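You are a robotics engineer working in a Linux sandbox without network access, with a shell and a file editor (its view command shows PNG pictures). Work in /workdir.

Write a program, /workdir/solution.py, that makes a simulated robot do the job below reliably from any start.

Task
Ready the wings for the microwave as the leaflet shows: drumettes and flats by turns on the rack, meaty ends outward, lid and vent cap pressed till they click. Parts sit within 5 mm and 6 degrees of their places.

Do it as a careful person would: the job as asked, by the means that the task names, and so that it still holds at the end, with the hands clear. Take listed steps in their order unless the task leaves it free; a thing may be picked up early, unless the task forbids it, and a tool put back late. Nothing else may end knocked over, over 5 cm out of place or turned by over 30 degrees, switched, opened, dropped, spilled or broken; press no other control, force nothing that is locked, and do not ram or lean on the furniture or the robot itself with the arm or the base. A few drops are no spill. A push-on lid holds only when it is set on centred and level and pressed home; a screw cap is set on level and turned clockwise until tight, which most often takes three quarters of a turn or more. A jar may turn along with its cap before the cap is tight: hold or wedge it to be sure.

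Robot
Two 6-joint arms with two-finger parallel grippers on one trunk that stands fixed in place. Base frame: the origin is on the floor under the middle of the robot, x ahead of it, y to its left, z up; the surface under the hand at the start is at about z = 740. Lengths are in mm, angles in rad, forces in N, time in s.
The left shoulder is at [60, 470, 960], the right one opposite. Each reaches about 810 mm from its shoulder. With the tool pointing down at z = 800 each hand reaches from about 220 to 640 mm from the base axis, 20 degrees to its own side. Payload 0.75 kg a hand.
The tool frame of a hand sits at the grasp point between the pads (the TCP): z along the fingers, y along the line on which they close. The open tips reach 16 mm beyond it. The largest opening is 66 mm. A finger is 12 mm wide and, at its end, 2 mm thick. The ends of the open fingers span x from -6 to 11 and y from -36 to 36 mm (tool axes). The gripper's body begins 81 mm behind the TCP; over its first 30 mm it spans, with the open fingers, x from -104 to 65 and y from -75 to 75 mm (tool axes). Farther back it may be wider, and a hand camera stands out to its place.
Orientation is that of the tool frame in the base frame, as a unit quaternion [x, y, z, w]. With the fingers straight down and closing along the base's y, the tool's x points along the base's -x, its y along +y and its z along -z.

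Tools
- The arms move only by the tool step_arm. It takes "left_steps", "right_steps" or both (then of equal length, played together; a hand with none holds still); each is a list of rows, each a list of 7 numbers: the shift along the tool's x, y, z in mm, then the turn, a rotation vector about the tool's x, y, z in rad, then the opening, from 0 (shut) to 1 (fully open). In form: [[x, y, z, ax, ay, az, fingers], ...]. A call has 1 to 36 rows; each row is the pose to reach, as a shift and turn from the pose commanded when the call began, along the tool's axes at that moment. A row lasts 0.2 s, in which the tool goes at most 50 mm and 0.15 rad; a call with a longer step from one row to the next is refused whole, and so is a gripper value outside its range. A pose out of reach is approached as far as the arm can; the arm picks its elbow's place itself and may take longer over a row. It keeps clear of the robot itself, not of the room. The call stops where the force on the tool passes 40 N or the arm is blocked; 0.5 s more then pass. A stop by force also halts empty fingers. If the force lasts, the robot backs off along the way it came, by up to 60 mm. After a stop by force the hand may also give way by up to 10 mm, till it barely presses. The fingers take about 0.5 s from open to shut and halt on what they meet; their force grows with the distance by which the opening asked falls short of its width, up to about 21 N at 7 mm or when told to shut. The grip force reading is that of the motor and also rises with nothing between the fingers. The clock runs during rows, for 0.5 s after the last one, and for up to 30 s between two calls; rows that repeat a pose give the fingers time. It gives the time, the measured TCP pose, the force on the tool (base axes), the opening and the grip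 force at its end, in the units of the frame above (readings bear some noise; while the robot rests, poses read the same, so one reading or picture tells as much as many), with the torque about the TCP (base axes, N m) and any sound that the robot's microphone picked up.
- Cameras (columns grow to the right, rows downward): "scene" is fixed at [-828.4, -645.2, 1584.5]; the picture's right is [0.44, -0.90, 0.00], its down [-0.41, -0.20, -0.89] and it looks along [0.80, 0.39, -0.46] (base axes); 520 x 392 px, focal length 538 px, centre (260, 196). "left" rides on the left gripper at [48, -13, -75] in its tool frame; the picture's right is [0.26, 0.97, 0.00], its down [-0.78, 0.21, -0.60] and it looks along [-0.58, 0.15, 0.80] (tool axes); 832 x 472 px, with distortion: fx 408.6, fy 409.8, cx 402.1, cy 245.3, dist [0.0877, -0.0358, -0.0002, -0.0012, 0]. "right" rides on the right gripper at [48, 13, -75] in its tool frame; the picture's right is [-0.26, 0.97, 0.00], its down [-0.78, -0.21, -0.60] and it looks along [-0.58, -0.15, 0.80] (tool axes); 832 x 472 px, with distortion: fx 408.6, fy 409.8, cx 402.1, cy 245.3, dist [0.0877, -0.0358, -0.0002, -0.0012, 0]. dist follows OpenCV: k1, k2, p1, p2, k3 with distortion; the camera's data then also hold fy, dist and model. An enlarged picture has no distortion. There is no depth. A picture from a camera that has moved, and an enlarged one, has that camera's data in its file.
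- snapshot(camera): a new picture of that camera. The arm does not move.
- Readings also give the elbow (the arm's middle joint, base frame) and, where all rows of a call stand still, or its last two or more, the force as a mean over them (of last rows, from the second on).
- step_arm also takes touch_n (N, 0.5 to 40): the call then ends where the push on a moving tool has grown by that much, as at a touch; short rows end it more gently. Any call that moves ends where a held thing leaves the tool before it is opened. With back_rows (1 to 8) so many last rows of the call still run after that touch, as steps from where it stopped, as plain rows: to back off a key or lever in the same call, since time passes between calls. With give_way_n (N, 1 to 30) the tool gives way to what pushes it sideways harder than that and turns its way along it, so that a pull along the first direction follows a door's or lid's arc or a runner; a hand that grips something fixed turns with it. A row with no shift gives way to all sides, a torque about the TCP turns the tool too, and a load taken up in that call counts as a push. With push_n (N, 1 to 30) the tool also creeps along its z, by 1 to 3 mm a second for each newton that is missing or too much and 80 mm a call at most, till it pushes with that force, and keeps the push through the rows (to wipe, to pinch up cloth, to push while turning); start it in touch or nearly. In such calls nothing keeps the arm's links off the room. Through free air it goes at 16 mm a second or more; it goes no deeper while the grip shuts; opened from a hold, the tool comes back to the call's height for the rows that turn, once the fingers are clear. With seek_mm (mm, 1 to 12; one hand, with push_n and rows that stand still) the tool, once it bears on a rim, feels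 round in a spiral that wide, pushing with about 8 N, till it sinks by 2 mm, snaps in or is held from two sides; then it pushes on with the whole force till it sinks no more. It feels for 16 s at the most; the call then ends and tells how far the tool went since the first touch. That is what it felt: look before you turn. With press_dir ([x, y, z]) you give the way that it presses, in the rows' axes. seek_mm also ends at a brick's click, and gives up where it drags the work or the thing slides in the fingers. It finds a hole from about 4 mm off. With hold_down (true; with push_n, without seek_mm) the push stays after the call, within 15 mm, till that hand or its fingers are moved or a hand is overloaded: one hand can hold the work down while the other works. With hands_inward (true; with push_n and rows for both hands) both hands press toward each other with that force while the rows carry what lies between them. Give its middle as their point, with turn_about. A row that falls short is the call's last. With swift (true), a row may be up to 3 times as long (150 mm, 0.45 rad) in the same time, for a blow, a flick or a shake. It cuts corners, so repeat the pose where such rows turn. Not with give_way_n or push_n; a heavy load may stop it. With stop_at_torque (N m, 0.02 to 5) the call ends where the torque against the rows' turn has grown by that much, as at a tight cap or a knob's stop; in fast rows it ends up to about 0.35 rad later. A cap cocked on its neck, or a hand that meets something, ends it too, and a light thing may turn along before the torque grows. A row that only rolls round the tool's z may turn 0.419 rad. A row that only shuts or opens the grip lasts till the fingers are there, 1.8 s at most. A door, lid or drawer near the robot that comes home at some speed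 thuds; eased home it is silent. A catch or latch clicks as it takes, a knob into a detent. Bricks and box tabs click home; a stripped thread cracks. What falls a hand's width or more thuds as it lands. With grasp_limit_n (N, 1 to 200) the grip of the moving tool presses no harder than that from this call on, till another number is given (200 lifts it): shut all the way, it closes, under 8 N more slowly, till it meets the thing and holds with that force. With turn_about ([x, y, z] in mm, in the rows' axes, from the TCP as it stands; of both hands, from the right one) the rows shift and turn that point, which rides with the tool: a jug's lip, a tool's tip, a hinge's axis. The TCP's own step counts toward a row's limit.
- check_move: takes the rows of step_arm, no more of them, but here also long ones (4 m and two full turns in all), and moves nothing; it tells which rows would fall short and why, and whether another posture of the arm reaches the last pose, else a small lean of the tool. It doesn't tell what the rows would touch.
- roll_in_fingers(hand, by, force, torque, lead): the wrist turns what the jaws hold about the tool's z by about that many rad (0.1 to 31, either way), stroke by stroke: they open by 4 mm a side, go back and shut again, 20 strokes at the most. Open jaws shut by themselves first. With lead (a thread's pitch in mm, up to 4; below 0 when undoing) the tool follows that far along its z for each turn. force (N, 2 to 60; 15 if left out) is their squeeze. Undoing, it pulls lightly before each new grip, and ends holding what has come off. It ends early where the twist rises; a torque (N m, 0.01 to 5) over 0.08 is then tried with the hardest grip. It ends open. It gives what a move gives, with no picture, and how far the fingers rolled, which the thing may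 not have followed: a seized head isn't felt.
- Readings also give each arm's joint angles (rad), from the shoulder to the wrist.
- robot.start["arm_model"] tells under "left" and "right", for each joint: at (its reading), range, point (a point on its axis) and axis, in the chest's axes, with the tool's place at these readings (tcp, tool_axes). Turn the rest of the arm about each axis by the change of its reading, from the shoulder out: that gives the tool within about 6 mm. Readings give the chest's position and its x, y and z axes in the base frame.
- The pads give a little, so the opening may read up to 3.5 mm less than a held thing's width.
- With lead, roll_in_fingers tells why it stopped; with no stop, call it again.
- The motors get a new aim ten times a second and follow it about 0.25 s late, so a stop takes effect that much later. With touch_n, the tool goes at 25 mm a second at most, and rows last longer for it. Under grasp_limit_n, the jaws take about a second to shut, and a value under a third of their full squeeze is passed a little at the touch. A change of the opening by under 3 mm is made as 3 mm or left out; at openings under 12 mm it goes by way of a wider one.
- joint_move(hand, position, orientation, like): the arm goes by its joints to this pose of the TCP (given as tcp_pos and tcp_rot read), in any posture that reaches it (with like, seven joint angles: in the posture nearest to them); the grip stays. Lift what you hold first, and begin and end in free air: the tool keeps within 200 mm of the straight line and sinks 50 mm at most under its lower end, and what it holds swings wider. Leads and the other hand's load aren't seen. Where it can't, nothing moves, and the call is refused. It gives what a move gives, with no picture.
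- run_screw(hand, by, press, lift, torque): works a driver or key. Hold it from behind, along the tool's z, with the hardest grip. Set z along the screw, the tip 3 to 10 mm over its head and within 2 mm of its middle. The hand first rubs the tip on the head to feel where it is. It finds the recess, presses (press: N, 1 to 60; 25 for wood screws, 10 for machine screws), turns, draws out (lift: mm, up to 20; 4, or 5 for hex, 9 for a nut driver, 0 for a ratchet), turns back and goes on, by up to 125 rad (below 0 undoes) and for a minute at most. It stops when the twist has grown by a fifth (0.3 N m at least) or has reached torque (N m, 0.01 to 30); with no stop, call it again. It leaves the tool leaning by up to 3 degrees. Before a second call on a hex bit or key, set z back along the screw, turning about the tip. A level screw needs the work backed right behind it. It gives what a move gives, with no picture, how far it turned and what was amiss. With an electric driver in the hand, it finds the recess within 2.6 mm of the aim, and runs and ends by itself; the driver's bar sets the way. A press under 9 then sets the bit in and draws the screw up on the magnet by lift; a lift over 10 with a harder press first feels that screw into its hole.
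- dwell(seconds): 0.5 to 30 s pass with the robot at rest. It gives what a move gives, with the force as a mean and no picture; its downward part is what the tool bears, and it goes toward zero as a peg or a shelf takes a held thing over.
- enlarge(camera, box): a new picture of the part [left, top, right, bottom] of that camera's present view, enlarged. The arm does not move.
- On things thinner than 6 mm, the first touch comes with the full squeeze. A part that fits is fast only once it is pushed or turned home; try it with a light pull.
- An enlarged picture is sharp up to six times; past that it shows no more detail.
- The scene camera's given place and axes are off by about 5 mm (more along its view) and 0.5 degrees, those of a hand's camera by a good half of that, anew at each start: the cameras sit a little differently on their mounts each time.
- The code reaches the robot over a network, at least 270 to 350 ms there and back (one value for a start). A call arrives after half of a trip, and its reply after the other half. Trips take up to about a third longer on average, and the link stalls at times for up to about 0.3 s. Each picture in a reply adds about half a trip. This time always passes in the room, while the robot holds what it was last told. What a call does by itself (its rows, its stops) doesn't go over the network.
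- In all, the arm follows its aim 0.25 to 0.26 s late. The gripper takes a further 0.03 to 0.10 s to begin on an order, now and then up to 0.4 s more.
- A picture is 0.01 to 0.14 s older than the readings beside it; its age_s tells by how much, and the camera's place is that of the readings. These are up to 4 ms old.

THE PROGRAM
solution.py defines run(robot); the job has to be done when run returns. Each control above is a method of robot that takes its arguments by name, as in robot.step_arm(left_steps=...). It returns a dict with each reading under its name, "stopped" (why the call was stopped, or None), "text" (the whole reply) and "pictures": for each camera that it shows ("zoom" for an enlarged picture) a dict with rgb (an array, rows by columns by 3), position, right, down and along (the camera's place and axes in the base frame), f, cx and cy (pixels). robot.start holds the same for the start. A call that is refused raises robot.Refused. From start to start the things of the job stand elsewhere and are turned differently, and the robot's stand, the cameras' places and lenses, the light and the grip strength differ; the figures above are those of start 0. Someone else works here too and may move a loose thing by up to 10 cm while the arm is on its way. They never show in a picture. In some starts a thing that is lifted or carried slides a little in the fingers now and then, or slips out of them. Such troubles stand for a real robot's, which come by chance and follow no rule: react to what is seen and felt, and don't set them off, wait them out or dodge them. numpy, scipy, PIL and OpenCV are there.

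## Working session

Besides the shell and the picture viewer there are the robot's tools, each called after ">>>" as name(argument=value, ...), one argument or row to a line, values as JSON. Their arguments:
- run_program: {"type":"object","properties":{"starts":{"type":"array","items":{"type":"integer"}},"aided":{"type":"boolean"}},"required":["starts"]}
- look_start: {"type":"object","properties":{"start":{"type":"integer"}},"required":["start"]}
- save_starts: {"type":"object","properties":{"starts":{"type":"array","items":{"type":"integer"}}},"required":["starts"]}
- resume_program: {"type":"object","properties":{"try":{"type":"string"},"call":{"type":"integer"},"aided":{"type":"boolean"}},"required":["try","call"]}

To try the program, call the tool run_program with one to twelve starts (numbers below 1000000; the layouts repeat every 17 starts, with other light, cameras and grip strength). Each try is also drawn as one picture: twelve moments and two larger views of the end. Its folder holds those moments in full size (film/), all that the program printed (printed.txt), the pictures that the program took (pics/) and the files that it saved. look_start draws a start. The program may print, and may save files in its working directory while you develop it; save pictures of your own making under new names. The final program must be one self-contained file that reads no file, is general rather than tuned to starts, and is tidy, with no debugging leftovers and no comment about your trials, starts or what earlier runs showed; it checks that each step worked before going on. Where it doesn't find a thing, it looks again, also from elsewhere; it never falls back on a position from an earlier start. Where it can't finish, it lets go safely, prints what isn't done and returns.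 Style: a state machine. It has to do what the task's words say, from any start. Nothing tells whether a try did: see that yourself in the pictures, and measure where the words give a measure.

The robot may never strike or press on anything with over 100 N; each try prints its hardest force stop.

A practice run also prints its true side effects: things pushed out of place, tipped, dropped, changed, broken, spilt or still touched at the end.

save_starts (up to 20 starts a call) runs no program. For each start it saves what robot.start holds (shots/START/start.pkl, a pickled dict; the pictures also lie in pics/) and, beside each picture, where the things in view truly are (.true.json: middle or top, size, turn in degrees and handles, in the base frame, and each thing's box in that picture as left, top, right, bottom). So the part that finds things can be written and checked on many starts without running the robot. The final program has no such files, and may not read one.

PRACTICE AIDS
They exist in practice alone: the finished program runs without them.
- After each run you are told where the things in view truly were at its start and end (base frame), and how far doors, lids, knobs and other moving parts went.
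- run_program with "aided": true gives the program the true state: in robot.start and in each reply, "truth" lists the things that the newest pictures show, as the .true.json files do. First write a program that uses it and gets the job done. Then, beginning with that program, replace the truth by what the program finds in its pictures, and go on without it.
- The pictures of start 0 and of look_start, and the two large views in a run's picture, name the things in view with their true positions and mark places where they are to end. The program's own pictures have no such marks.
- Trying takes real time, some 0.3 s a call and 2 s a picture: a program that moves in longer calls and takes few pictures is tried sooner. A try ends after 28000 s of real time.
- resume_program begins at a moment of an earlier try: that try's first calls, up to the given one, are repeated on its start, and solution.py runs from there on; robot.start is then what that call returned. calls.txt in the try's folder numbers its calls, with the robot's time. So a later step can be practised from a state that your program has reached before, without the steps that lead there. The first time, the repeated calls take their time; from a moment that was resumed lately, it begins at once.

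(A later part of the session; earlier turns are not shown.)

```bash
cd /workdir; cat src/f_calibration.py src/g_arm.py src/h_bench.py
```

```text
# ---------------------------------------------------------------- calibration

FINGER = np.array([[-3, 0, 16], [8, 0, 16], [8, 3, 16], [-3, 3, 16], [-30, 0, -56], [-5, 0, -56],
                   [26, 19, -41], [-20, 19, -41], [21, 23, -56]])
KNUCKLE = np.array([[17 + 16 * np.cos(a), y, -57 + 16 * np.sin(a)]
                    for a in np.arange(8) * np.pi / 4 for y in (12, 40)])
PALM = options((-104, -50, 10, 65), (-75, -25, 25, 75), [-81]).T
PAD = np.array([2.0, 0, 7])
TIPS = np.array([2.5, 0, 16])


def finger_bodies(opening):
    """Corners of the convex pieces of the two fingers, in the tool's frame."""
    return [(body + [0, opening / 2, 0]) * [1, side, 1] for body in (FINGER, KNUCKLE) for side in (1, -1)]


def fingertips(opening):
    """Points all over the tapered ends of the two fingers, in the tool's frame."""
    up, across, out, side = options(np.linspace(0, 1, 9), (-1, 0, 1), (0, 1), (-1, 1))
    return np.column_stack([TIPS[0] + across * (5.5 + 18.5 * up), side * (opening / 2 + out * (3 + 16 * up)),
                            TIPS[2] - 57 * up])


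class Calibration:
    """Learns how an arm's readings differ from the truth, from pictures of parts that stand level and still.

    The errors: six joint offsets, the camera's seat (shift, turn) and the shoulder's seat (height, two tilts).
    """
    SPREAD = np.r_[np.array([1, 2, 2, 4, 2, 4]) * DEG, [3] * 3, [0.35 * DEG] * 3, 3, [0.6 * DEG] * 2]
    NOISE = np.array([0.4, 0.4, 0.4, 0.1 * DEG, 0.1 * DEG])

    def __init__(self, linkage, reading, picture):
        self.linkage, self.mount = linkage, inv(reading) @ camera_pose(picture)
        self.gains = white_balance(picture["rgb"])
        self.reset()

    def reset(self):
        self.error = np.zeros(len(self.SPREAD))
        self.doubt = np.diag(self.SPREAD ** 2)
        self.swing = 0.0  # about the waist; it shows only against the other arm
        self.sightings = []

    def base(self, error):
        seat = level(*self.linkage.shoulder)
        return nudged(seat, np.array([0, 0, *error[12:15], self.swing])) @ inv(seat)

    def tool(self, joints):
        """The tool's true pose at these joint readings."""
        return self.base(self.error) @ self.linkage.forward(joints + self.error[:6])

    def joints(self, tool):
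        """The joint readings at which the tool truly has this pose."""
        return self.linkage.inverse(inv(self.base(self.error)) @ tool) - self.error[:6]

    def camera(self, joints, error):
        return self.base(error) @ self.linkage.forward(joints + error[:6]) @ nudged(self.mount, error[6:12])

    def view(self, picture, opening):
        joints = self.linkage.inverse(camera_pose(picture) @ inv(self.mount))
        view = View(picture, self.camera(joints, self.error), self.gains)
        view.joints, view.tool = joints, self.tool(joints)
        margin = int(6 + 7 * np.sqrt(np.diag(self.doubt)[6:9].max()))
        for body in finger_bodies(opening):
            view.hide(carry(view.tool, body), margin)
        return view

    def learn(self, view, fit, stay, foot):
        """Add a sighting and solve anew. Sightings with the same stay show one part at one place."""
        weight = np.linalg.cholesky(inv(fit.covariance[:5, :5] + np.diag(self.NOISE ** 2))).T
        self.sightings.append((view.joints, inv(view.pose) @ fit.pose, weight, foot, stay))
        joints, seen, weights, feet = (np.array(column) for column in list(zip(*self.sightings))[:4])
        stays = sorted({s[4] for s in self.sightings})
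        member = np.array([[s[4] == stay for stay in stays] for s in self.sightings], float)
        n = len(self.error)

        def misses(x):
            poses = self.camera(joints, x[:n]) @ seen
            miss = np.column_stack([poses[:, :2, 3] - member @ x[n:].reshape(-1, 2), poses[:, 2, 3] - feet,
                                    -poses[:, 1, 2], poses[:, 0, 2]])
            miss = np.einsum("nij,nj->ni", weights, miss)
            size = (miss ** 2).sum(axis=1, keepdims=True) / 12 + 1e-9
            return np.concatenate([(miss * np.sqrt(np.log1p(size) / size)).ravel(), x[:n] / self.SPREAD])

        places = member.T @ (self.camera(joints, self.error) @ seen)[:, :2, 3] / member.sum(axis=0)[:, None]
        solved = least_squares(misses, np.concatenate([self.error, places.ravel()]), x_scale="jac", ftol=1e-5)
        self.error = solved.x[:n]
        self.doubt = inv(solved.jac.T @ solved.jac)[:n, :n]
        return self.camera(view.joints, self.error) @ seen[-1]


# ---------------------------------------------------------------- moving an arm

CLEAR = TABLE + 160  # the height at which an empty hand travels


class Arm:
    """One arm with its camera. Poses given to it and by it are true ones, as far as its calibration knows."""
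    STIFFNESS = np.array([43, 265, 227, 10.4, 37.1, 10.4]) * 1000  # N mm / rad

    def __init__(self, robot, side):
        self.robot, self.side, self.clicks = robot, side, 0
        self.linkage = Linkage(robot.start, side)
        self.take_in(robot.start)
        self.calibration = Calibration(self.linkage, self.reading, robot.start["pictures"][side])
        self.command, self.opening, self.trim = self.reading, FULL_OPENING, np.zeros((2, 6))

    def call(self, control, **arguments):
        try:
            reply = getattr(self.robot, control)(**arguments)
        except self.robot.Refused as refusal:
            raise Setback(f"{control} was refused: {refusal}") from None
        self.clicks += bool(re.search("heard.*(snap|click)", reply["text"]))
        return reply

    def take_in(self, reply):
        self.reply = reply
        rot = Rotation.from_quat(reply[self.side + "_tcp_rot"]).as_matrix()
        self.reading = frame(rot, reply[self.side + "_tcp_pos"])
        self.joints = self.linkage.inverse(self.reading)
        self.width = min(FULL_OPENING, reply[self.side + "_gripper_width"])

    @property
    def tool(self):
        return self.calibration.tool(self.joints)

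    def look(self):
        return self.calibration.view(self.call("snapshot", camera=self.side)["pictures"][self.side], self.width)

    def send(self, commands, **settings):
        """Run commanded poses as the rows of one call."""
        steps = inv(self.command) @ np.array(commands)
        rows = np.column_stack([steps[:, :3, 3], Rotation.from_matrix(steps[:, :3, :3]).as_rotvec(),
                                np.full(len(steps), self.opening / FULL_OPENING)])
        self.take_in(self.call("step_arm", **{self.side + "_steps": rows.round(6).tolist()}, **settings))
        if self.reply["stopped"] or "out of reach" in self.reply["text"]:
            self.command = self.reading
            raise Setback(f"the {self.side} arm stopped: {self.reply['stopped'] or 'out of reach'}")
        self.command = commands[-1]

    def band(self, joints):
        """The least and the most by which a command can lead each resting joint, for its friction and load."""
        lengths = self.linkage.upper, self.linkage.fore, self.linkage.hand
        upper, fore, hand = np.sin(np.cumsum(joints[[1, 2, 4]])) * lengths / 1000
        low = [-5.5, 7.5 - 82 * (upper + fore), -6 - 33 * fore, -2.5, -2.5 - 35 * hand, -5]
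        high = [5.5, -20 * (upper + fore), 5 - 28 * fore, 2.5, 2.5 - 35 * hand, 5]
        return np.sort(np.array([low, high]) / 1000 + self.trim, axis=0)

    def at_ease(self):
        """The joint commands that keep the arm where it is, pressing on nothing."""
        return self.joints + self.band(self.joints).mean(axis=0)

    def get_in_step(self):
        """In free air, give the arm an absolute command, so that later rows start from a known one."""
        command = self.linkage.forward(self.at_ease())
        self.take_in(self.call("joint_move", hand=self.side, position=command[:3, 3].tolist(),
                               orientation=Rotation.from_matrix(command[:3, :3]).as_quat().tolist(),
                               like=self.reply[self.side + "_joint angles"]))
        self.command = command

    def response(self, command, joints):
        """Where friction and gravity leave the joints under a command."""
        least, most = self.linkage.inverse(command) - self.band(joints)[::-1]
        return np.clip(joints, least, most)

    def move(self, goal, speed=30.0):
        """Go to a pose, easing in and out, each joint led past its friction; speed is in mm a row."""
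        if not alike(self.command, self.linkage.forward(self.at_ease()), 25, 0.08):
            self.ramp(self.at_ease())
        at, last = self.joints, self.calibration.joints(goal)
        probe = self.linkage.forward(self.linkage.way(at, last, np.linspace(0, 1, 13)))
        strides = gap(probe[:-1], probe[1:])
        rows = 12 * 1.5 * max(norm(strides[:, :3], axis=1).max() / speed, norm(strides[:, 3:], axis=1).max() / 0.11)
        t = np.linspace(0, 1, int(rows) + 3)[1:]
        self.trim[:] = 0
        lead, aims = self.linkage.inverse(self.command) - at, []
        for joints in self.linkage.way(at, last, t * t * (3 - 2 * t)):
            lead = np.clip(lead + 4 * (joints - at), *self.band(joints))
            aims.append(joints + lead)
            at = joints
        for some in np.array_split(aims, 1 + len(aims) // 36):
            self.send(self.linkage.forward(some))

    def shift(self, goal, point=(0, 0, 0), stride=4.0):
        """Bring a point of the tool to a place by rows without a turn, which the arm follows most finely."""
        command, joints, commands = self.command.copy(), self.joints, []
        start = carry(self.tool, point)
        for place in np.linspace(start, goal, min(31, int(norm(goal - start) / stride) + 3))[1:]:
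            for _ in range(12):
                miss = place - carry(self.calibration.tool(self.response(command, joints)), point)
                command[:3, 3] += miss * min(1, 3.5 / (norm(miss) + 1e-9))
            joints = self.response(command, joints)
            commands.append(command.copy())
        self.send(commands + [command] * 5)
        upper_edge = self.linkage.inverse(command) > self.at_ease()
        self.trim = np.clip(self.trim + 0.7 * (joints - self.joints) * [~upper_edge, upper_edge], -0.007, 0.007)

    def settle(self, goal, point=(0, 0, 0), stride=4.0):
        """Shift till the point is where it should be. Gives False, and pushes no further, if something holds it off."""
        for count in range(5):
            miss = norm((carry(self.tool, point) - goal) * [1, 1, 0.6])
            if miss < 0.8:
                break
            if count and miss > 4.5:
                return False
            self.shift(goal, point, stride)
        return True

    def ramp(self, aim):
        """Change the joints' commands evenly."""
        self.send(self.linkage.forward(np.linspace(self.linkage.inverse(self.command), aim, 6)[[1, 2, 3, 4, 5, 5]]))

    def press(self, forces):
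        """Push straight down, harder and harder, till a click is heard; then ease off."""
        levers = (self.linkage.forward(self.joints + 1e-3 * np.eye(6))[:, 2, 3] - self.reading[2, 3]) / 1e-3
        rest, clicks, play = self.at_ease(), self.clicks, np.ptp(self.band(self.joints), axis=0) / 2
        for force in forces:
            give = -force * levers / self.STIFFNESS
            self.ramp(rest + give + np.clip(give, -play, play))
            if self.clicks > clicks:
                break
        self.ramp(self.at_ease())

    def grip(self, opening, force=200):
        """Open or shut the fingers, and wait till they have come to rest."""
        self.opening = opening
        for _ in range(4):
            before = self.width
            self.send([self.command] * 3, grasp_limit_n=force)
            if min(abs(self.width - opening) / 6, abs(self.width - before)) < 0.5:
                return

    def bearing(self, point):
        return np.arctan2(*(np.asarray(point)[:2] - self.linkage.shoulder[:2])[::-1])

    def strain(self, poses):
        return self.linkage.strain(self.calibration.joints(poses))

    def aloft(self, pose, height):
        """The pose raised to a height if it is lower, and drawn in toward the shoulder till it is in reach."""
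        pose = raised(pose, max(0, height - pose[2, 3]))
        while self.calibration.joints(pose)[2] < self.linkage.LOW[2]:
            pose = level(*-4 * heading_vector(self.bearing(pose[:3, 3]))) @ pose
        return pose

    def travel(self, goal, height=CLEAR, speed=42.0):
        """Rise to a height if need be, cross over, and come down to the goal."""
        if self.tool[2, 3] < height - 5:
            self.move(self.aloft(self.tool, height))
        if self.opening and self.tool[2, 3] > CLEAR - 20:
            self.get_in_step()
        self.move(self.aloft(goal, height), speed)
        if goal[2, 3] < height:
            self.move(goal, speed / 2)

    def vantages(self, target, distance, heading, tilt, roll=0.0):
        """Tool poses from which the camera has the target above the fingertips, and the strain of each."""
        rot = hand_rotation(self.bearing(target) + heading, tilt, roll)
        sight = carry(self.calibration.mount, np.multiply.outer(distance, [0, -0.2, 0.98]))
        poses = frame(rot, target - np.einsum("...ij,...j->...i", rot, sight))
        x, z = poses[:, 0, 3], poses[:, 2, 3]
        return poses, np.where((z > CLEAR - 10) & (x > 200) & (x < 660), self.strain(poses), np.inf)


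# ---------------------------------------------------------------- looking for things

class Bench:
    """What is known of the things on the table, and how the arms look at them."""
    SEARCH = ((520, 220), (330, 220), (330, 470), (560, 470), (330, -30), (560, -30))

    def __init__(self, robot):
        self.arms = self.left, self.right = Arm(robot, "left"), Arm(robot, "right")
        self.places = {}  # the last known pose of each part
        self.platter = [DISH]  # the parts that are together
        self.astray = set()  # parts that may lie tilted, or on top of something
        self.hold = None
        self.failures = 0  # how often the present step has failed
        self.stays, self.new_stay = {}, itertools.count()

    def swayed(self, cost):
        """Costs with some chance added once a step has failed twice, so that it is tried in another way."""
        return cost + 0.2 * np.clip(self.failures - 1, 0, 4) * np.random.default_rng(self.failures).random(len(cost))

    def other(self, arm):
        return self.right if arm is self.left else self.left

    def nearest_arm(self, pose):
        return min(self.arms, key=lambda arm: norm(arm.linkage.shoulder - pose[:3, 3]))

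    def park(self, arm):
        goal = frame(hand_rotation(0.0), arm.linkage.shoulder + [280, 0, 30])
        if apart(arm.tool, goal) > 40 or arm.tool[2, 3] < CLEAR:
            arm.travel(goal)

    def use(self, arm):
        """The arm, with the other one out of its way unless that holds something."""
        if not self.hold:
            self.park(self.other(arm))
        return arm

    def views(self, arm, target, distance, count=3, tilt=-0.15):
        """Views of a place, the first from as near the wished pose as can be reached, the others from elsewhere."""
        distances, headings, tilts = options(distance * np.array([1, 1.15, 1.3, 1.5, 1.8]),
                                             np.arange(-2.7, 2.71, 0.3), np.arange(-0.5, 0.71, 0.1))
        poses, cost = arm.vantages(np.array(target, float), distances, headings, tilts)
        cost = self.swayed(cost + 3 * (distances / distance - 1) + 0.2 * headings ** 2 + 3 * (tilts - tilt) ** 2)
        if self.hold:
            cost[(apart(poses, self.hold.arm.tool) < 260) | (abs(headings) > 1.3)] = np.inf
        for _ in range(count):
            best = np.argmin(cost)
            if np.isfinite(cost[best]):
                self.use(arm).travel(poses[best])
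                yield arm.look()
                cost[abs(headings - headings[best]) < 0.7] = np.inf

    def sweep(self, arm):
        """Views all over an arm's side of the table, each with its middle."""
        for x, y in self.SEARCH:
            middle = np.array([x, y * np.sign(arm.linkage.shoulder[1]), TABLE])
            for view in self.views(arm, middle, 450, 1):
                yield view, middle

    def screen(self, view, part, pose):
        """Mask of what hides a part that stands at this pose."""
        hidden = view.hidden.copy()
        axis = level(*(self.places[RACK] if part in MESHES else pose)[:2, 3], 0)
        if part in (DISH, RACK):
            hidden |= view.patches(GLAZES.values(), 6)
        if part is RACK and part in self.platter:
            hidden |= 1 - view.outline(carry(axis, circle(117, TABLE + DISH.height)))
        for top in self.platter if part in self.platter or part in MESHES else ():
            if top.seat + top.height > part.seat + part.height + 5:
                hidden |= view.outline(top.hull(raised(axis, top.seat)), 5)
        return hidden

    def sight(self, arm, view, part, near, span):
        """The part's pose, if the view shows it within span of a place."""
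        seated, known = part in self.platter, self.places.get(part)
        foot = part.seat if seated else TABLE
        doubt = 8 if len(arm.calibration.sightings) < 4 else 1
        spread = [5 + doubt, 5 + doubt, 1.5 * doubt, 0.008 * doubt, 0.008 * doubt, 0.05]
        if part in self.astray:
            foot, spread = known[2, 3], [8, 8, 12, 0.2, 0.2, 0.05]
        stencil = part.seated_stencil if seated and part.seated_stencil else part.stencil
        for guess in itertools.chain([] if known is None else [known], spot(view, stencil, near, span, foot)):
            if part in (DISH, COVER) and part not in self.astray:
                if see_through(view, guess) != (part is COVER and not seated):
                    continue
            fit = fit_part(view, part, guess, spread, self.screen(view, part, guess))
            if fit.share > 0.55 and fit.count > 15 and np.trace(fit.covariance[:2, :2]) < (1.5 * spread[2]) ** 2:
                pose = fit.pose
                if part not in self.astray:
                    if part is RACK or not seated or (part is DISH and fit.share > 0.78):
                        pose = self.learn(arm, view, part, fit, foot, 4 + 4 * doubt)
                    pose = set_down(view, part, pose, foot)
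                eighths = 0 if known is None else round((yaw_of(known) - yaw_of(pose)) / (np.pi / 4))
                self.places[part] = pose @ level(0, 0, 0, eighths * np.pi / 4)
                return self.places[part]
        return None

    def learn(self, arm, view, part, fit, foot, unmoved):
        """Calibrate on a part that stands level at a known height; gives its corrected pose."""
        stay, before = self.stays.get((arm, part), (None, None))
        if stay is None or apart(fit.pose, before) > unmoved:
            stay = next(self.new_stay)
        self.stays[arm, part] = stay, arm.calibration.learn(view, fit, stay, foot)
        return self.stays[arm, part][1]

    def sight_platter(self, arm, view, span=130, guides=(COVER, RACK, DISH)):
        """Note where the platter stands, by the first of the guides that the view shows."""
        before = dict(self.places)
        for part in guides:
            if part in self.platter and self.sight(arm, view, part, before[part][:3, 3], span) is not None:
                moved = level(*(self.places[part] - before[part])[:2, 3], 0)
                self.places.update({other: moved @ before[other] for other in self.platter if other is not part})
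                if self.hold and apart(self.hold.refuge, before[DISH]) < DISH.radius:
                    self.hold = self.hold._replace(refuge=moved @ self.hold.refuge)
                return True
        return False

    def spy(self, arm, view, part, near, span):
        """Whether the view shows a loose part, or the platter that holds it."""
        if part in self.platter and part in self.places:
            return self.sight_platter(arm, view, span)
        return self.sight(arm, view, part, near, span) is not None

    def leads(self, part, arms):
        """Places worth a close look: where the part was last seen, then where a search shows it."""
        if part in self.places:
            yield self.places[part]
        for arm in arms:
            for view, middle in self.sweep(arm):
                if self.spy(arm, view, part, middle, 330):
                    yield self.places[part]

    def find(self, part, arm=None):
        """Find a part and look at it closely; gives the view that shows it."""
        for place in self.leads(part, (arm, self.other(arm)) if arm else (self.right, self.left)):
            looker = arm or self.nearest_arm(place)
            for view in self.views(looker, place[:3, 3] + [0, 0, part.height / 2], 200 + part.radius, 2):
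                if self.spy(looker, view, part, place[:3, 3], 140):
                    return view
        if part in self.places and part not in self.platter:
            self.astray.add(part)
        raise Setback(f"the {part.name} is not to be seen")

    def tipped_pot(self, arm):
        """The pose of the pot if it lies on its side, as seen from several sides; otherwise None."""
        last, pose = self.places[POT][:3, 3], None
        for view, middle in itertools.chain(((view, last) for view in self.views(arm, last, 330, 2)), self.sweep(arm)):
            if self.sight(arm, view, POT, middle, 250) is not None:
                return None
            pose = spot_tipped(view, middle, 250, TABLE)
            if pose is not None:
                break
        steps, mouth = [], 0
        for view in [] if pose is None else self.views(arm, carry(pose, [0, 0, 23]), 240, 4, 0.3):
            seen = spot_tipped(view, pose[:3, 3], 20, pose[2, 3])
            if seen is not None and abs(seen[:3, 0] @ pose[:3, 0]) > 0.95:
                seen = seen @ level(0, 0, 0, np.pi * (seen[:3, 0] @ pose[:3, 0] < 0))
                steps.append(gap(pose, seen))
                mouth += mouth_ahead(view, seen)
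        if len(steps) < 2:
            return None
        return nudged(pose, np.mean(steps, axis=0)) @ level(0, 0, 0, np.pi * (mouth < 0))

    def align(self):
        """Swing the two arms' frames about their waists till they agree where the dish stands."""
        seen = []
        for arm in (self.right, self.left, self.right):
            self.find(DISH, arm)
            seen.append(self.places[DISH][:3, 3])
        if norm(seen[2] - seen[0]) > 6:
            raise Setback("the dish has moved")
        left, right = (np.cross([0, 0, 1], seen[2] - arm.linkage.shoulder) for arm in self.arms)
        swings = np.linalg.solve(np.array([left, -right]).T[:2], (seen[2] - seen[1])[:2])
        seers = {part: self.right if part in self.platter else self.nearest_arm(pose)
                 for part, pose in self.places.items()}
        for arm, swing in zip(self.arms, swings):
            arm.calibration.swing += swing
            change = level(*arm.linkage.shoulder, swing) @ level(*-arm.linkage.shoulder)
            self.places.update({part: change @ self.places[part] for part in seers if seers[part] is arm})
        self.stays.clear()

    def calibrate(self, arm, part, count=8):
        """Look at a large part from postures that differ as much as they can."""
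        self.find(part, arm)
        choices = options((250, 320, 390), np.arange(-1.5, 1.51, 0.25), np.arange(-0.4, 0.51, 0.15), (-0.35, 0, 0.35))
        tried = [arm.joints]
        while len(arm.calibration.sightings) <= count:
            if len(tried) > 2 * count:
                arm.calibration.reset()
                del self.places[part]
                raise Setback(f"the {part.name} is too hard to see")
            near = self.places[part][:3, 3]
            poses, strain = arm.vantages(near, *choices)
            poses = poses[strain < 1.2]
            novelty = norm((arm.calibration.joints(poses)[:, None] - tried) * [2, 1, 1, 1, 1, 0.7], axis=-1)
            arm.travel(poses[np.argmax(novelty.min(axis=1))])
            tried.append(arm.joints)
            self.sight(arm, arm.look(), part, near, 140)

    def wings_in(self, view, centre, span, expected=()):
        """The wings that a view shows within span of a place; expected: poses at which some may lie."""
        likely = [(kind, [pose, pose @ level(0, 0, 0, np.pi)])
                  for pose in expected for kind in GLAZES if glaze_at(view, kind, pose) > 0.45]
        others = [(kind, guesses) for kind in GLAZES for guesses in wing_guesses(view, kind, centre, span, PAN_FLOOR)]
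        wings = []
        for number, (kind, guesses) in enumerate(likely + others):
            if all(apart(guesses[0], wing.pose) > WING_SPACING for wing in wings if wing.share > GOOD_SHARE):
                guesses = [raised(pose, self.floor_under(view, pose) - pose[2, 3]) for pose in guesses]
                hidden = self.screen(view, kind, guesses[0])
                wing = fit_wing(view, kind, guesses, hidden)
                in_full = all(view.shows(view.project(carry(pose, 1.2 * BACK)), hidden).all() for pose in guesses)
                if wing.lie or (in_full and number >= len(likely)):
                    wings.append(wing)
        return [max((other for other in wings if apart(other.pose, wing.pose) < WING_SPACING),
                    key=lambda other: other.share) for wing in consensus(wings)]

    def wings_near(self, arm, kind, place):
        """The wing of a kind that lies nearest to a place, and those around it, as seen from two sides."""
        sightings = []
        for view in self.views(arm, place[:3, 3] + [0, 0, 15], 240, 2):
            if apart(place, self.places[DISH]) < 200:
                self.sight_platter(arm, view, 30, (RACK, DISH))
            sightings += self.wings_in(view, place[:3, 3], 80)
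        wings = sorted(consensus(sightings), key=lambda wing: (wing.kind is not kind, apart(wing.pose, place)))
        if not wings or wings[0].kind is not kind:
            raise Setback(f"the {kind.name} is no longer where it was")
        return wings[0], wings[1:]

    def floor_under(self, view, pose):
        """The height of what a wing lies on: the rack, the table or the pan."""
        if apart(pose, self.places[DISH]) < DISH.radius:
            return WING["seat"]
        around = view.project(carry(level(*pose[:2, 3], TABLE), circle(48, 0)))
        return TABLE if (view.sample("mint", around) > 0).mean() > 0.6 else PAN_FLOOR

    def clearance(self, views, grid, spared):
        """For each point of a plan grid, how far the table's edge or the nearest thing but the spared body is."""
        bare = np.zeros(grid.shape[:2], bool)
        for view in views:
            pixels = view.project(grid + [0, 0, TABLE])
            behind = view.shows(pixels, 1 - view.outline(spared, 6))
            bare |= behind | (plan_view(view, "mint", grid, TABLE) > -0.5) & view.shows(pixels)
        bare = cv2.morphologyEx(bare.astype(np.uint8), cv2.MORPH_CLOSE, np.ones((3, 3)))
        for part, pose in self.places.items():
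            if part not in self.platter:
                bare[norm(grid[..., :2] - pose[:2, 3], axis=-1) < part.radius + 8] = 0
        return distance_transform_edt(np.pad(bare, 1))[1:-1, 1:-1] * norm(grid[0, 1] - grid[0, 0])
```

```bash
cd /workdir; cat src/i_hands.py
```

```text
# ---------------------------------------------------------------- handling things

Plan = namedtuple("Plan", "cost arm tool")
# pose: of the part in the tool's frame; refuge: where it is set down if it cannot go on, as a rule where it was
# taken; taken_at: the tool's pose in the part's frame when it was taken.
Hold = namedtuple("Hold", "arm part pose refuge taken_at")


def grips(part):
    """Tool poses, in the part's frame, in which the fingers can take it."""
    if part in MESHES:
        heading, outward, roll = options((0, np.pi), np.arange(-20, 31, 5) * DEG, np.arange(-8, 9, 4) * DEG)
        tilt = outward * np.cos(heading)
    else:
        headings = {DISH: np.arange(12) * np.pi / 6, WALL: [0, np.pi]}.get(part, [0])
        heading, tilt, roll = options(headings, np.linspace(0, part.lean, 10), [0])
    heights = part.tips + 9 * np.cos(tilt) + 6 * abs(np.sin(tilt)) + 12 * abs(np.sin(roll))
    pads = np.outer(heights, [0, 0, 1]) + [part.handle, 0, 0]
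    return frame(hand_rotation(heading, tilt, roll), pads) @ level(*-PAD)


def cramped_grips(kind):
    """More ways to take a wing, for where the usual ones have no room, and how unusual each is."""
    along, across, yaw, heading, tilt, roll = options((-6, 0, 7, 14), (-4, 0, 4), (-0.3, 0, 0.3), (0, np.pi),
                                                      np.arange(-30, 31, 10) * DEG, (-0.2, -0.1, 0, 0.1, 0.2))
    heights = kind.tips - 1 + 6 * abs(np.sin(tilt)) + 24 * abs(np.sin(roll))
    tips = np.column_stack([kind.handle + along, across, heights])
    oddness = abs(along - 2) / 12 + abs(across) / 10 + 2 * abs(yaw) + 2 * tilt ** 2 + 3 * abs(roll)
    return frame(hand_rotation(heading + yaw, tilt, roll), tips) @ level(*-TIPS), oddness


def rolling_grips(lie):
    """Tool poses, in a rolled wing's frame, that take it and that set it down: a pair for either way of the hand."""
    leans = np.sign(lie.roll) * np.array([25 * DEG, -np.clip(abs(lie.roll) - 25 * DEG, 20 * DEG, 45 * DEG)])
    rot = turn(0, leans) @ hand_rotation(np.array([[0], [np.pi]]))
    return frame(rot, [lie.handle, 0, 15.5]) @ level(*[0, 0, 4] - TIPS)


class Hands(Bench):
    """Picks parts up and sets them down."""
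    LIFT = 25  # how far a part is moved straight up or down beyond its entry
    CRAMPED_PLAY = 14  # how much wider than a wing the fingers open where there is little room

    def __init__(self, robot):
        super().__init__(robot)
        self.chance = np.random.default_rng(0)

    def crowding(self, tools, part, spared=()):
        """How deep the hand, opened for a part, would reach into the things on the table."""
        points = carry(tools, np.vstack([*finger_bodies(part.width + 20), PALM]))
        depth = np.zeros(tools.shape[:-2])
        for other, pose in self.places.items():
            if other not in spared:
                inside = np.minimum(other.radius + 10 - norm(points[..., :2] - pose[:2, 3], axis=-1),
                                    pose[2, 3] + other.height + 6 - points[..., 2])
                depth = np.maximum(depth, inside.max(axis=-1))
        return depth

    def obstruction(self, tools, opening, wing, others):
        """How deep the fingers, opened around a wing, would reach into the lid, the dish's wall or other wings."""
        points = carry(tools, fingertips(opening))
        radius, z = norm(points[..., :2] - self.places[DISH][:2, 3], axis=-1), points[..., 2]
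        inside = apart(wing.pose, self.places[DISH]) < DISH.radius
        depths = [np.minimum(LID.radius + 3 - radius, LID.seat + 12 - z),
                  np.minimum(12 - radius, LID.seat + LID.height + 3 - z),
                  np.minimum(radius - 115 if inside else 126 - radius, TABLE + DISH.height + 2 - z)]
        return np.max(depths + [depth_in(other, points) for other in others], axis=(0, -1)).clip(0)

    def stances(self, arm, part, place, tools):
        """For tool poses in the frame of a part at a place: how each is best turned about it, and the cost."""
        spins = np.zeros((1, len(tools)))
        if not part.handle:
            spins = np.arange(-16, 16)[:, None] * np.pi / 16 + heading_of(arm.tool) - heading_of(place @ tools)
        poses = place @ frame(turn(2, spins), np.zeros(3)) @ tools
        change = np.minimum(0.3, norm(poses[..., :3, :3] - arm.tool[:3, :3], axis=(-1, -2)))
        cost = np.maximum(arm.strain(poses), arm.strain(raised(poses, part.entry + self.LIFT)))
        at_platter = part in (DISH, WALL) or apart(place, self.places[DISH]) < DISH.radius
        cost += 0.3 * self.crowding(poses, part, [part] + self.platter * int(at_platter)) + 0.4 * change
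        return poses[cost.argmin(axis=0), np.arange(len(tools))], cost.min(axis=0)

    def plan(self, part, source, target, arms=None):
        """The easiest way to take a part from one place to another, with the tool's pose at the first."""
        tools, plans = grips(part), []
        for arm in arms or self.arms:
            (poses, here), (_, there) = (self.stances(arm, part, place, tools) for place in (source, target))
            cost = here + there + 1.5 * np.arccos(-tools[:, 2, 2].clip(-1, 1)) ** 2 + 3 * abs(tools[:, 2, 1])
            best = np.argmin(self.swayed(cost))
            plans.append(Plan(cost[best], arm, poses[best]))
        return min(plans, key=lambda plan: plan.cost)

    def approach(self, arm, part, source, target, locate):
        """Hover over a part till locate, given a view, finds it where the hand aims; gives it and the tool's pose."""
        aimed, height = None, 55
        for _ in range(6):
            cost, _, tool = self.plan(part, source, target, [arm])
            if not np.isfinite(cost):
                raise OutOfReach(f"the {part.name} or its place is out of reach")
            if aimed is not None and alike(aimed, tool, 12, 0.2):
                return source, tool
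            self.use(arm).travel(arm.aloft(raised(tool, height) @ level(15, 0, 0), 0))
            seen = locate(arm.look())
            if seen is not None:
                aimed, source = tool, seen
            elif height < 150:
                aimed, height = None, height + 50
            else:
                break
        raise Setback(f"the {part.name} is no longer where it was")

    def approach_wing(self, arm, wing, target):
        """Hover over a wing; gives it as it is seen from there, the tool's pose, and whether it can be taken so."""
        others = []

        def locate(view):
            nonlocal wing, others
            seen = self.wings_in(view, wing.pose[:3, 3], 50, [wing.pose])
            seen.sort(key=lambda other: apart(other.pose, wing.pose))
            if seen and seen[0].kind is wing.kind and apart(seen[0].pose, wing.pose) < 45:
                wing, *others = seen
            elif glaze_at(view, wing.kind, wing.pose) > 0.3:
                wing = wing._replace(lie=None)
            else:
                return None
            return wing.pose

        tool = self.approach(arm, wing.kind, wing.pose, target, locate)[1]
        return wing, tool, wing.lie is wing.kind and self.obstruction(tool, wing.kind.width + 20, wing, others) < 4

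    def reach(self, arm, tool, opening):
        arm.grip(opening)
        arm.move(raised(tool, self.LIFT), 15)
        if not arm.settle(tool[:3, 3]):
            self.withdraw(arm, opening)
            raise Setback("something is in the way of the fingers")

    def withdraw(self, arm, opening):
        """Open the fingers and rise. Fingers that jam as they open would lift what they press on, so they rise shut."""
        for _ in range(3):
            arm.grip(min(FULL_OPENING, opening))
            if arm.width > arm.opening - 5:
                break
            arm.grip(0, WING["squeeze"])
            arm.shift(arm.tool[:3, 3] + [0, 0, 5])
        arm.shift(arm.aloft(raised(arm.tool, 35), 0)[:3, 3], stride=6)
        arm.grip(FULL_OPENING)
        self.stays.clear()

    def pick(self, arm, part, source, tool, refuge=None, play=20):
        self.reach(arm, tool, min(FULL_OPENING, part.width + play))
        arm.grip(0, part.squeeze)
        if abs(arm.width + 1.5 - part.width) > 6:
            self.withdraw(arm, part.width + play)
            raise Setback(f"the fingers missed the {part.name}")
        pose = inv(arm.tool) @ source
        pose[1, 3] -= carry(pose, [part.handle, 0, part.tips + 9])[1]
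        self.hold = Hold(arm, part, pose, source if refuge is None else refuge, inv(pose))
        self.look_in_hand(standing=True)
        arm.shift(arm.tool[:3, 3] + [0, 0, self.LIFT])
        self.places.pop(part, None)
        self.astray.discard(part)

    def look_in_hand(self, standing=False):
        """Check how the held part sits in the fingers; gives the view, with the part masked."""
        arm, part, pose, _, taken_at = self.hold
        if arm.width < part.width / 2:
            raise Setback(f"the {part.name} has slipped out")
        view = arm.look()
        firm = [3, 3, 0.2, 0.004, 0.004, 0.1] if standing else [0.3, 0.3, 0.3, 0.005, 0.005, 0.01]
        fast, slid = (fit_part(view, part, view.tool @ pose, spread, view.hidden)
                      for spread in (firm, [6, 6, 6, 0.15, 0.15, 0.15]))
        fit = slid if slid.share > fast.share + (0.22 if part in MESHES else 0.15) else fast
        if fit.share > 0.4 and (standing or fit is slid):
            self.hold = self.hold._replace(pose=inv(view.tool) @ fit.pose)
        slip = taken_at @ self.hold.pose
        if norm(slip[:3, 3]) > 12 or tilt_of(slip) > 20 * DEG:
            raise Setback(f"the {part.name} has slid too far in the fingers")
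        if part in MESHES:
            view.hide(carry(view.tool @ self.hold.pose, MESHES[part].reshape(-1, 3)), 8)
        elif part is not RACK:
            view.hide(part.hull(view.tool @ self.hold.pose), 6)
        return view

    def stance(self, target):
        """The tool's pose that has the held part at a place."""
        arm, part, pose = self.hold[:3]
        (tool,), (cost,) = self.stances(arm, part, target, inv(pose)[None])
        if not np.isfinite(cost):
            raise OutOfReach(f"the place for the {part.name} is out of reach")
        return tool

    def bring(self, goal):
        """Take the held part to a tool pose, no higher than it takes to clear what stands near the way."""
        arm, part, pose = self.hold[:3]
        if alike(arm.tool, goal, 35, 0.3) and apart(arm.tool, goal) < 15:
            return arm.move(goal, 10)
        way = arm.linkage.forward(arm.linkage.way(arm.joints, arm.calibration.joints(goal), np.linspace(0, 1, 20)))
        tops = [place[2, 3] + other.height for other, place in self.places.items()
                if apart(way, place).min() < other.radius + part.radius + 45]
        foot = max(tops + [WING["seat"] + DRUMETTE.height]) + 16
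        arm.travel(goal, foot + goal[2, 3] - (goal @ pose)[2, 3], 30)

    def put(self, target, locate):
        """Set the held part down on its place, which locate finds anew in each view. The fingers keep their hold."""
        arm, part = self.hold.arm, self.hold.part
        height, low = part.entry + self.LIFT, part.entry + 4
        for _ in range(12):
            aimed = self.stance(target)
            self.bring(arm.aloft(raised(aimed, height), 0))
            seen = locate(self.look_in_hand())
            if seen is not None:
                target = seen
            elif height > low:
                height = min(height + 45, 130)
                continue
            goal = self.stance(target)
            if height > low or not alike(arm.tool, raised(goal, low), 7, 2 * DEG):
                height = low if alike(aimed, goal, 12, 0.2) else part.entry + self.LIFT
            elif self.lower(target, low):
                return
        raise Setback(f"the {part.name} does not find its place")

    def lower(self, target, height):
        """Let the held part down from straight above; if it lands on something higher, lift it again."""
        arm, foot = self.hold.arm, self.hold.pose[:3, 3]
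        arm.settle(target[:3, 3] + [0, 0, height], foot)
        goal = target[:3, 3] + [0, 0, 0.7]
        if self.hold.part in MESHES:
            tips = carry(arm.tool, fingertips(arm.width))[:, 2].min() - carry(arm.tool, foot)[2]
            target = raised(target, max(0, RAILS + 2 - goal[2] - tips))
            goal = target[:3, 3] + [0, 0, 0.7]
            arm.settle(goal, foot, 2)
        else:
            arm.shift(goal, foot, 2)
        self.look_in_hand()
        pose = arm.tool @ self.hold.pose
        if pose[2, 3] < target[2, 3] + 4 and tilt_of(pose) < 6 * DEG:
            return True
        arm.shift(target[:3, 3] + [0, 0, height], foot)
        return False

    def release(self):
        (arm, part, pose), self.hold = self.hold[:3], None
        if part not in MESHES:
            self.places[part] = arm.tool @ pose
        self.withdraw(arm, part.width + 13)

    def put_back(self):
        """Carry the held part, if it is still in the fingers, to its refuge."""
        arm, part, pose, refuge, taken_at = self.hold
        self.park(self.other(arm))
        arm.grip(0, part.squeeze)
        if arm.width > part.width / 2:
            goal = refuge @ taken_at
            foot = goal @ pose
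            goal = raised(goal, max(-3, refuge[2, 3] - foot[2, 3] + 0.6 * part.radius * np.sin(tilt_of(foot))))
            self.bring(arm.aloft(raised(goal, self.LIFT), 0))
            arm.shift(goal[:3, 3])

    def let_go(self):
        """Put back what is held, or note where it fell, and open the hands."""
        if self.hold:
            part = self.hold.part
            for _ in range(3):
                with suppress(Setback):
                    self.put_back()
                    break
            self.release()
            if part not in MESHES:
                self.astray.add(part)
                self.places[part] = level(*self.places[part][:2, 3], TABLE)
        for arm in self.arms:
            if arm.opening < FULL_OPENING:
                self.withdraw(arm, arm.width + 13)

    def rolling_cost(self, arm, lie, places):
        """For each place and either way of the hand, how hard it is to roll a wing back there."""
        tools = places[..., None, None, :, :] @ rolling_grips(lie)
        return (arm.strain(tools) + 0.3 * self.crowding(tools, lie)).max(axis=-1)

    def berths(self, arm, part, pose):
        """Places on the bare table, turned every way, for a part at a pose; and how cramped and far each is."""
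        middle = np.array([430, 0.7 * arm.linkage.shoulder[1], TABLE])
        grid = plan_grid(middle, 360, 5.0)
        room = self.clearance(list(self.views(arm, middle, 450)), grid, part.hull(pose))[::6, ::6]
        places = frame(turn(2, np.arange(12) * np.pi / 6), grid[::6, ::6][room > 65, None] + [0, 0, TABLE])
        cost = np.maximum(0, 140 - room[room > 65, None]) / 20 + apart(places, pose) / 500
        return places.reshape(-1, 4, 4), cost.ravel()

    def cramped_plan(self, arm, wing, others):
        """The grip on a wing that keeps best clear of what is around it. Chance varies it from try to try."""
        tools, oddness = cramped_grips(wing.kind)
        tools, opening = wing.pose @ tools, wing.kind.width + self.CRAMPED_PLAY
        cost = np.maximum(arm.strain(tools), arm.strain(raised(tools, 40))) + (arm is self.right)
        cost += self.obstruction(tools, opening, wing, others) + oddness + self.chance.random(len(tools)) / 2
        cost += depth_in(wing, carry(tools, fingertips(opening))).max(axis=-1).clip(-2) / 2
        return Plan(cost.min(), arm, tools[cost.argmin()])

    def roll_back(self, arm, wing):
        """Take a rolled wing with the hand leaning one way, and set it down with the hand leaning the other."""
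        first, last = wing.pose @ rolling_grips(wing.lie)[np.argmin(self.rolling_cost(arm, wing.lie, wing.pose))]
        arm.travel(raised(first, 60))
        arm.grip(wing.kind.width + 15)
        arm.move(first @ level(0, 0, -30), 15)
        arm.settle(first[:3, 3])
        arm.grip(0, wing.kind.squeeze)
        arm.shift(first[:3, 3] + [0, 0, 20])
        arm.move(raised(last, 20))
        arm.shift(last[:3, 3] + [0, 0, 5])
        arm.grip(arm.width + 11)
        arm.shift(carry(arm.tool, [0, 0, -35]))
        arm.grip(FULL_OPENING)

    def set_upright(self, wing):
        """Carry a wing to the bare table and roll it onto its flat underside; gives its pose."""
        arm = min((self.cramped_plan(arm, wing, []) for arm in self.arms), key=lambda plan: plan.cost).arm
        places, cost = self.berths(arm, wing.kind, wing.pose)
        cost += np.max([self.rolling_cost(arm, lie, places).min(axis=-1) for lie in LIES[wing.kind][3:5]], axis=0)
        places, cost = places[cost < 8], cost[cost < 8]
        wing, others = self.wings_near(arm, wing.kind, wing.pose)
        effort, _, tool = self.cramped_plan(arm, wing, others)
        tools = places @ inv(wing.pose) @ tool
        cost += effort + np.maximum(arm.strain(tools), arm.strain(raised(tools, 40)))
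        if not np.isfinite(cost).any():
            raise OutOfReach(f"the {wing.kind.name} cannot be taken aside")
        place = places[cost.argmin()]
        arm.travel(arm.aloft(raised(tool, 60), 0))
        if glaze_at(arm.look(), wing.kind, wing.pose) < 0.3:
            raise Setback(f"the {wing.kind.name} is no longer where it was")
        self.pick(arm, wing.lie or wing.kind, wing.pose, tool, place, self.CRAMPED_PLAY)
        self.let_go()
        for _ in range(5):
            wing = self.wings_near(arm, wing.kind, place)[0]
            if wing.lie in (wing.kind, None) or self.rolling_cost(arm, wing.lie, wing.pose).min() > 8:
                break
            self.roll_back(arm, wing)
            place = wing.pose
        return wing.pose

    def stand_pot_up(self):
        """If the pot lies on its side, take it with the hand leaning toward its foot, and set it upright."""
        arm = self.nearest_arm(self.places[POT])
        lying = self.tipped_pot(arm)
        if lying is None:
            return
        self.places[POT], source = level(*lying[:3, 3]), lying @ frame(turn(1, np.pi / 2), [-24, 0, 23])
        places, cost = self.berths(arm, TIPPED, lying)
        lean, heading, left = options(np.array([25, 33, 41]) * DEG, (0, np.pi), np.array([0, 10, 20]) * DEG)
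        tools = lying @ frame(hand_rotation(heading, -lean * np.cos(heading)), [6, 0, 22]) @ level(*-PAD)
        refuges = places[:, None] @ frame(turn(1, left), np.outer(left, [0, 0, 10]) + [0, 0, 1])
        cost = cost[:, None] + 3 * left
        for poses in (tools, refuges @ inv(source) @ tools):
            low = carry(poses, np.vstack([PALM, [75, 0, -75]]))[..., 2].min(axis=-1) < TABLE + 25
            cost = cost + np.where(low, np.inf, arm.strain(poses)) + 0.1 * self.crowding(poses, POT, [POT])
        if not np.isfinite(cost).any():
            raise OutOfReach("the pot has tipped over and cannot be stood up")
        best = np.unravel_index(np.argmin(cost), cost.shape)
        arm.travel(arm.aloft(raised(tools[best[1]], 60), 0))
        self.pick(arm, POT, source, tools[best[1]], refuges[best])
        self.let_go()

    def push_down(self, arm, part, forces):
        """Press on the middle of a part with the shut fingertips."""
        top = raised(self.places[part], part.height)
        tips = frame(hand_rotation(0.0, np.linspace(0, 15 * DEG, 4)), np.zeros(3)) @ level(*-TIPS)
        tools, cost = self.stances(arm, part, top, tips)
        if not np.isfinite(cost.min()):
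            raise OutOfReach(f"the {part.name} is out of reach")
        tool = tools[np.argmin(cost + np.arange(4) / 4)]
        self.use(arm).travel(raised(tool, 60))
        if not self.sight_platter(arm, arm.look()) or apart(self.places[part], top) > 10:
            raise Setback(f"the {part.name} is no longer where it was")
        self.reach(arm, level(*(self.places[part] - top)[:2, 3], 5) @ tool, 0)
        arm.shift(arm.tool[:3, 3] - [0, 0, 5])
        arm.press(forces)
        self.withdraw(arm, 0)

    def witness(self):
        """Let the idle arm see where the dish stands, as the held rack hides it from the other."""
        watcher = self.other(self.hold.arm)
        for view in self.views(watcher, self.places[DISH][:3, 3], 400, tilt=0.2):
            view.hidden |= view.patches(["black"], 1)
            if self.sight_platter(watcher, view):
                return True
        return False

    def drag_ends(self, step):
        """The dish's poses, with x along the way, before and after it is drawn by a level step."""
        source = level(*self.places[DISH][:3, 3], np.arctan2(step[1], step[0]))
        return source, source @ level(norm(step) + 14, 0, 0)

    def drag(self, arm, hold, step):
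        """Slide the dish along the table by a step, with the fingers inside it (DISH) or outside (WALL)."""
        source, target = self.drag_ends(step)
        opening = FULL_OPENING * (hold is WALL)

        def locate(view):
            if self.sight_platter(arm, view, 30, (DISH, RACK)) and apart(self.places[DISH], source) < 30:
                return self.drag_ends(step)[0]
            return None

        source, tool = self.approach(arm, hold, source, target, locate)
        self.reach(arm, tool, opening)
        arm.shift(tool[:3, 3] + (norm(step) + 14) * source[:3, 0], stride=8)
        self.places.update({part: level(*step, 0) @ self.places[part] for part in self.platter})
        arm.shift(arm.tool[:3, 3] - 10 * source[:3, 0])
        self.withdraw(arm, opening)
```

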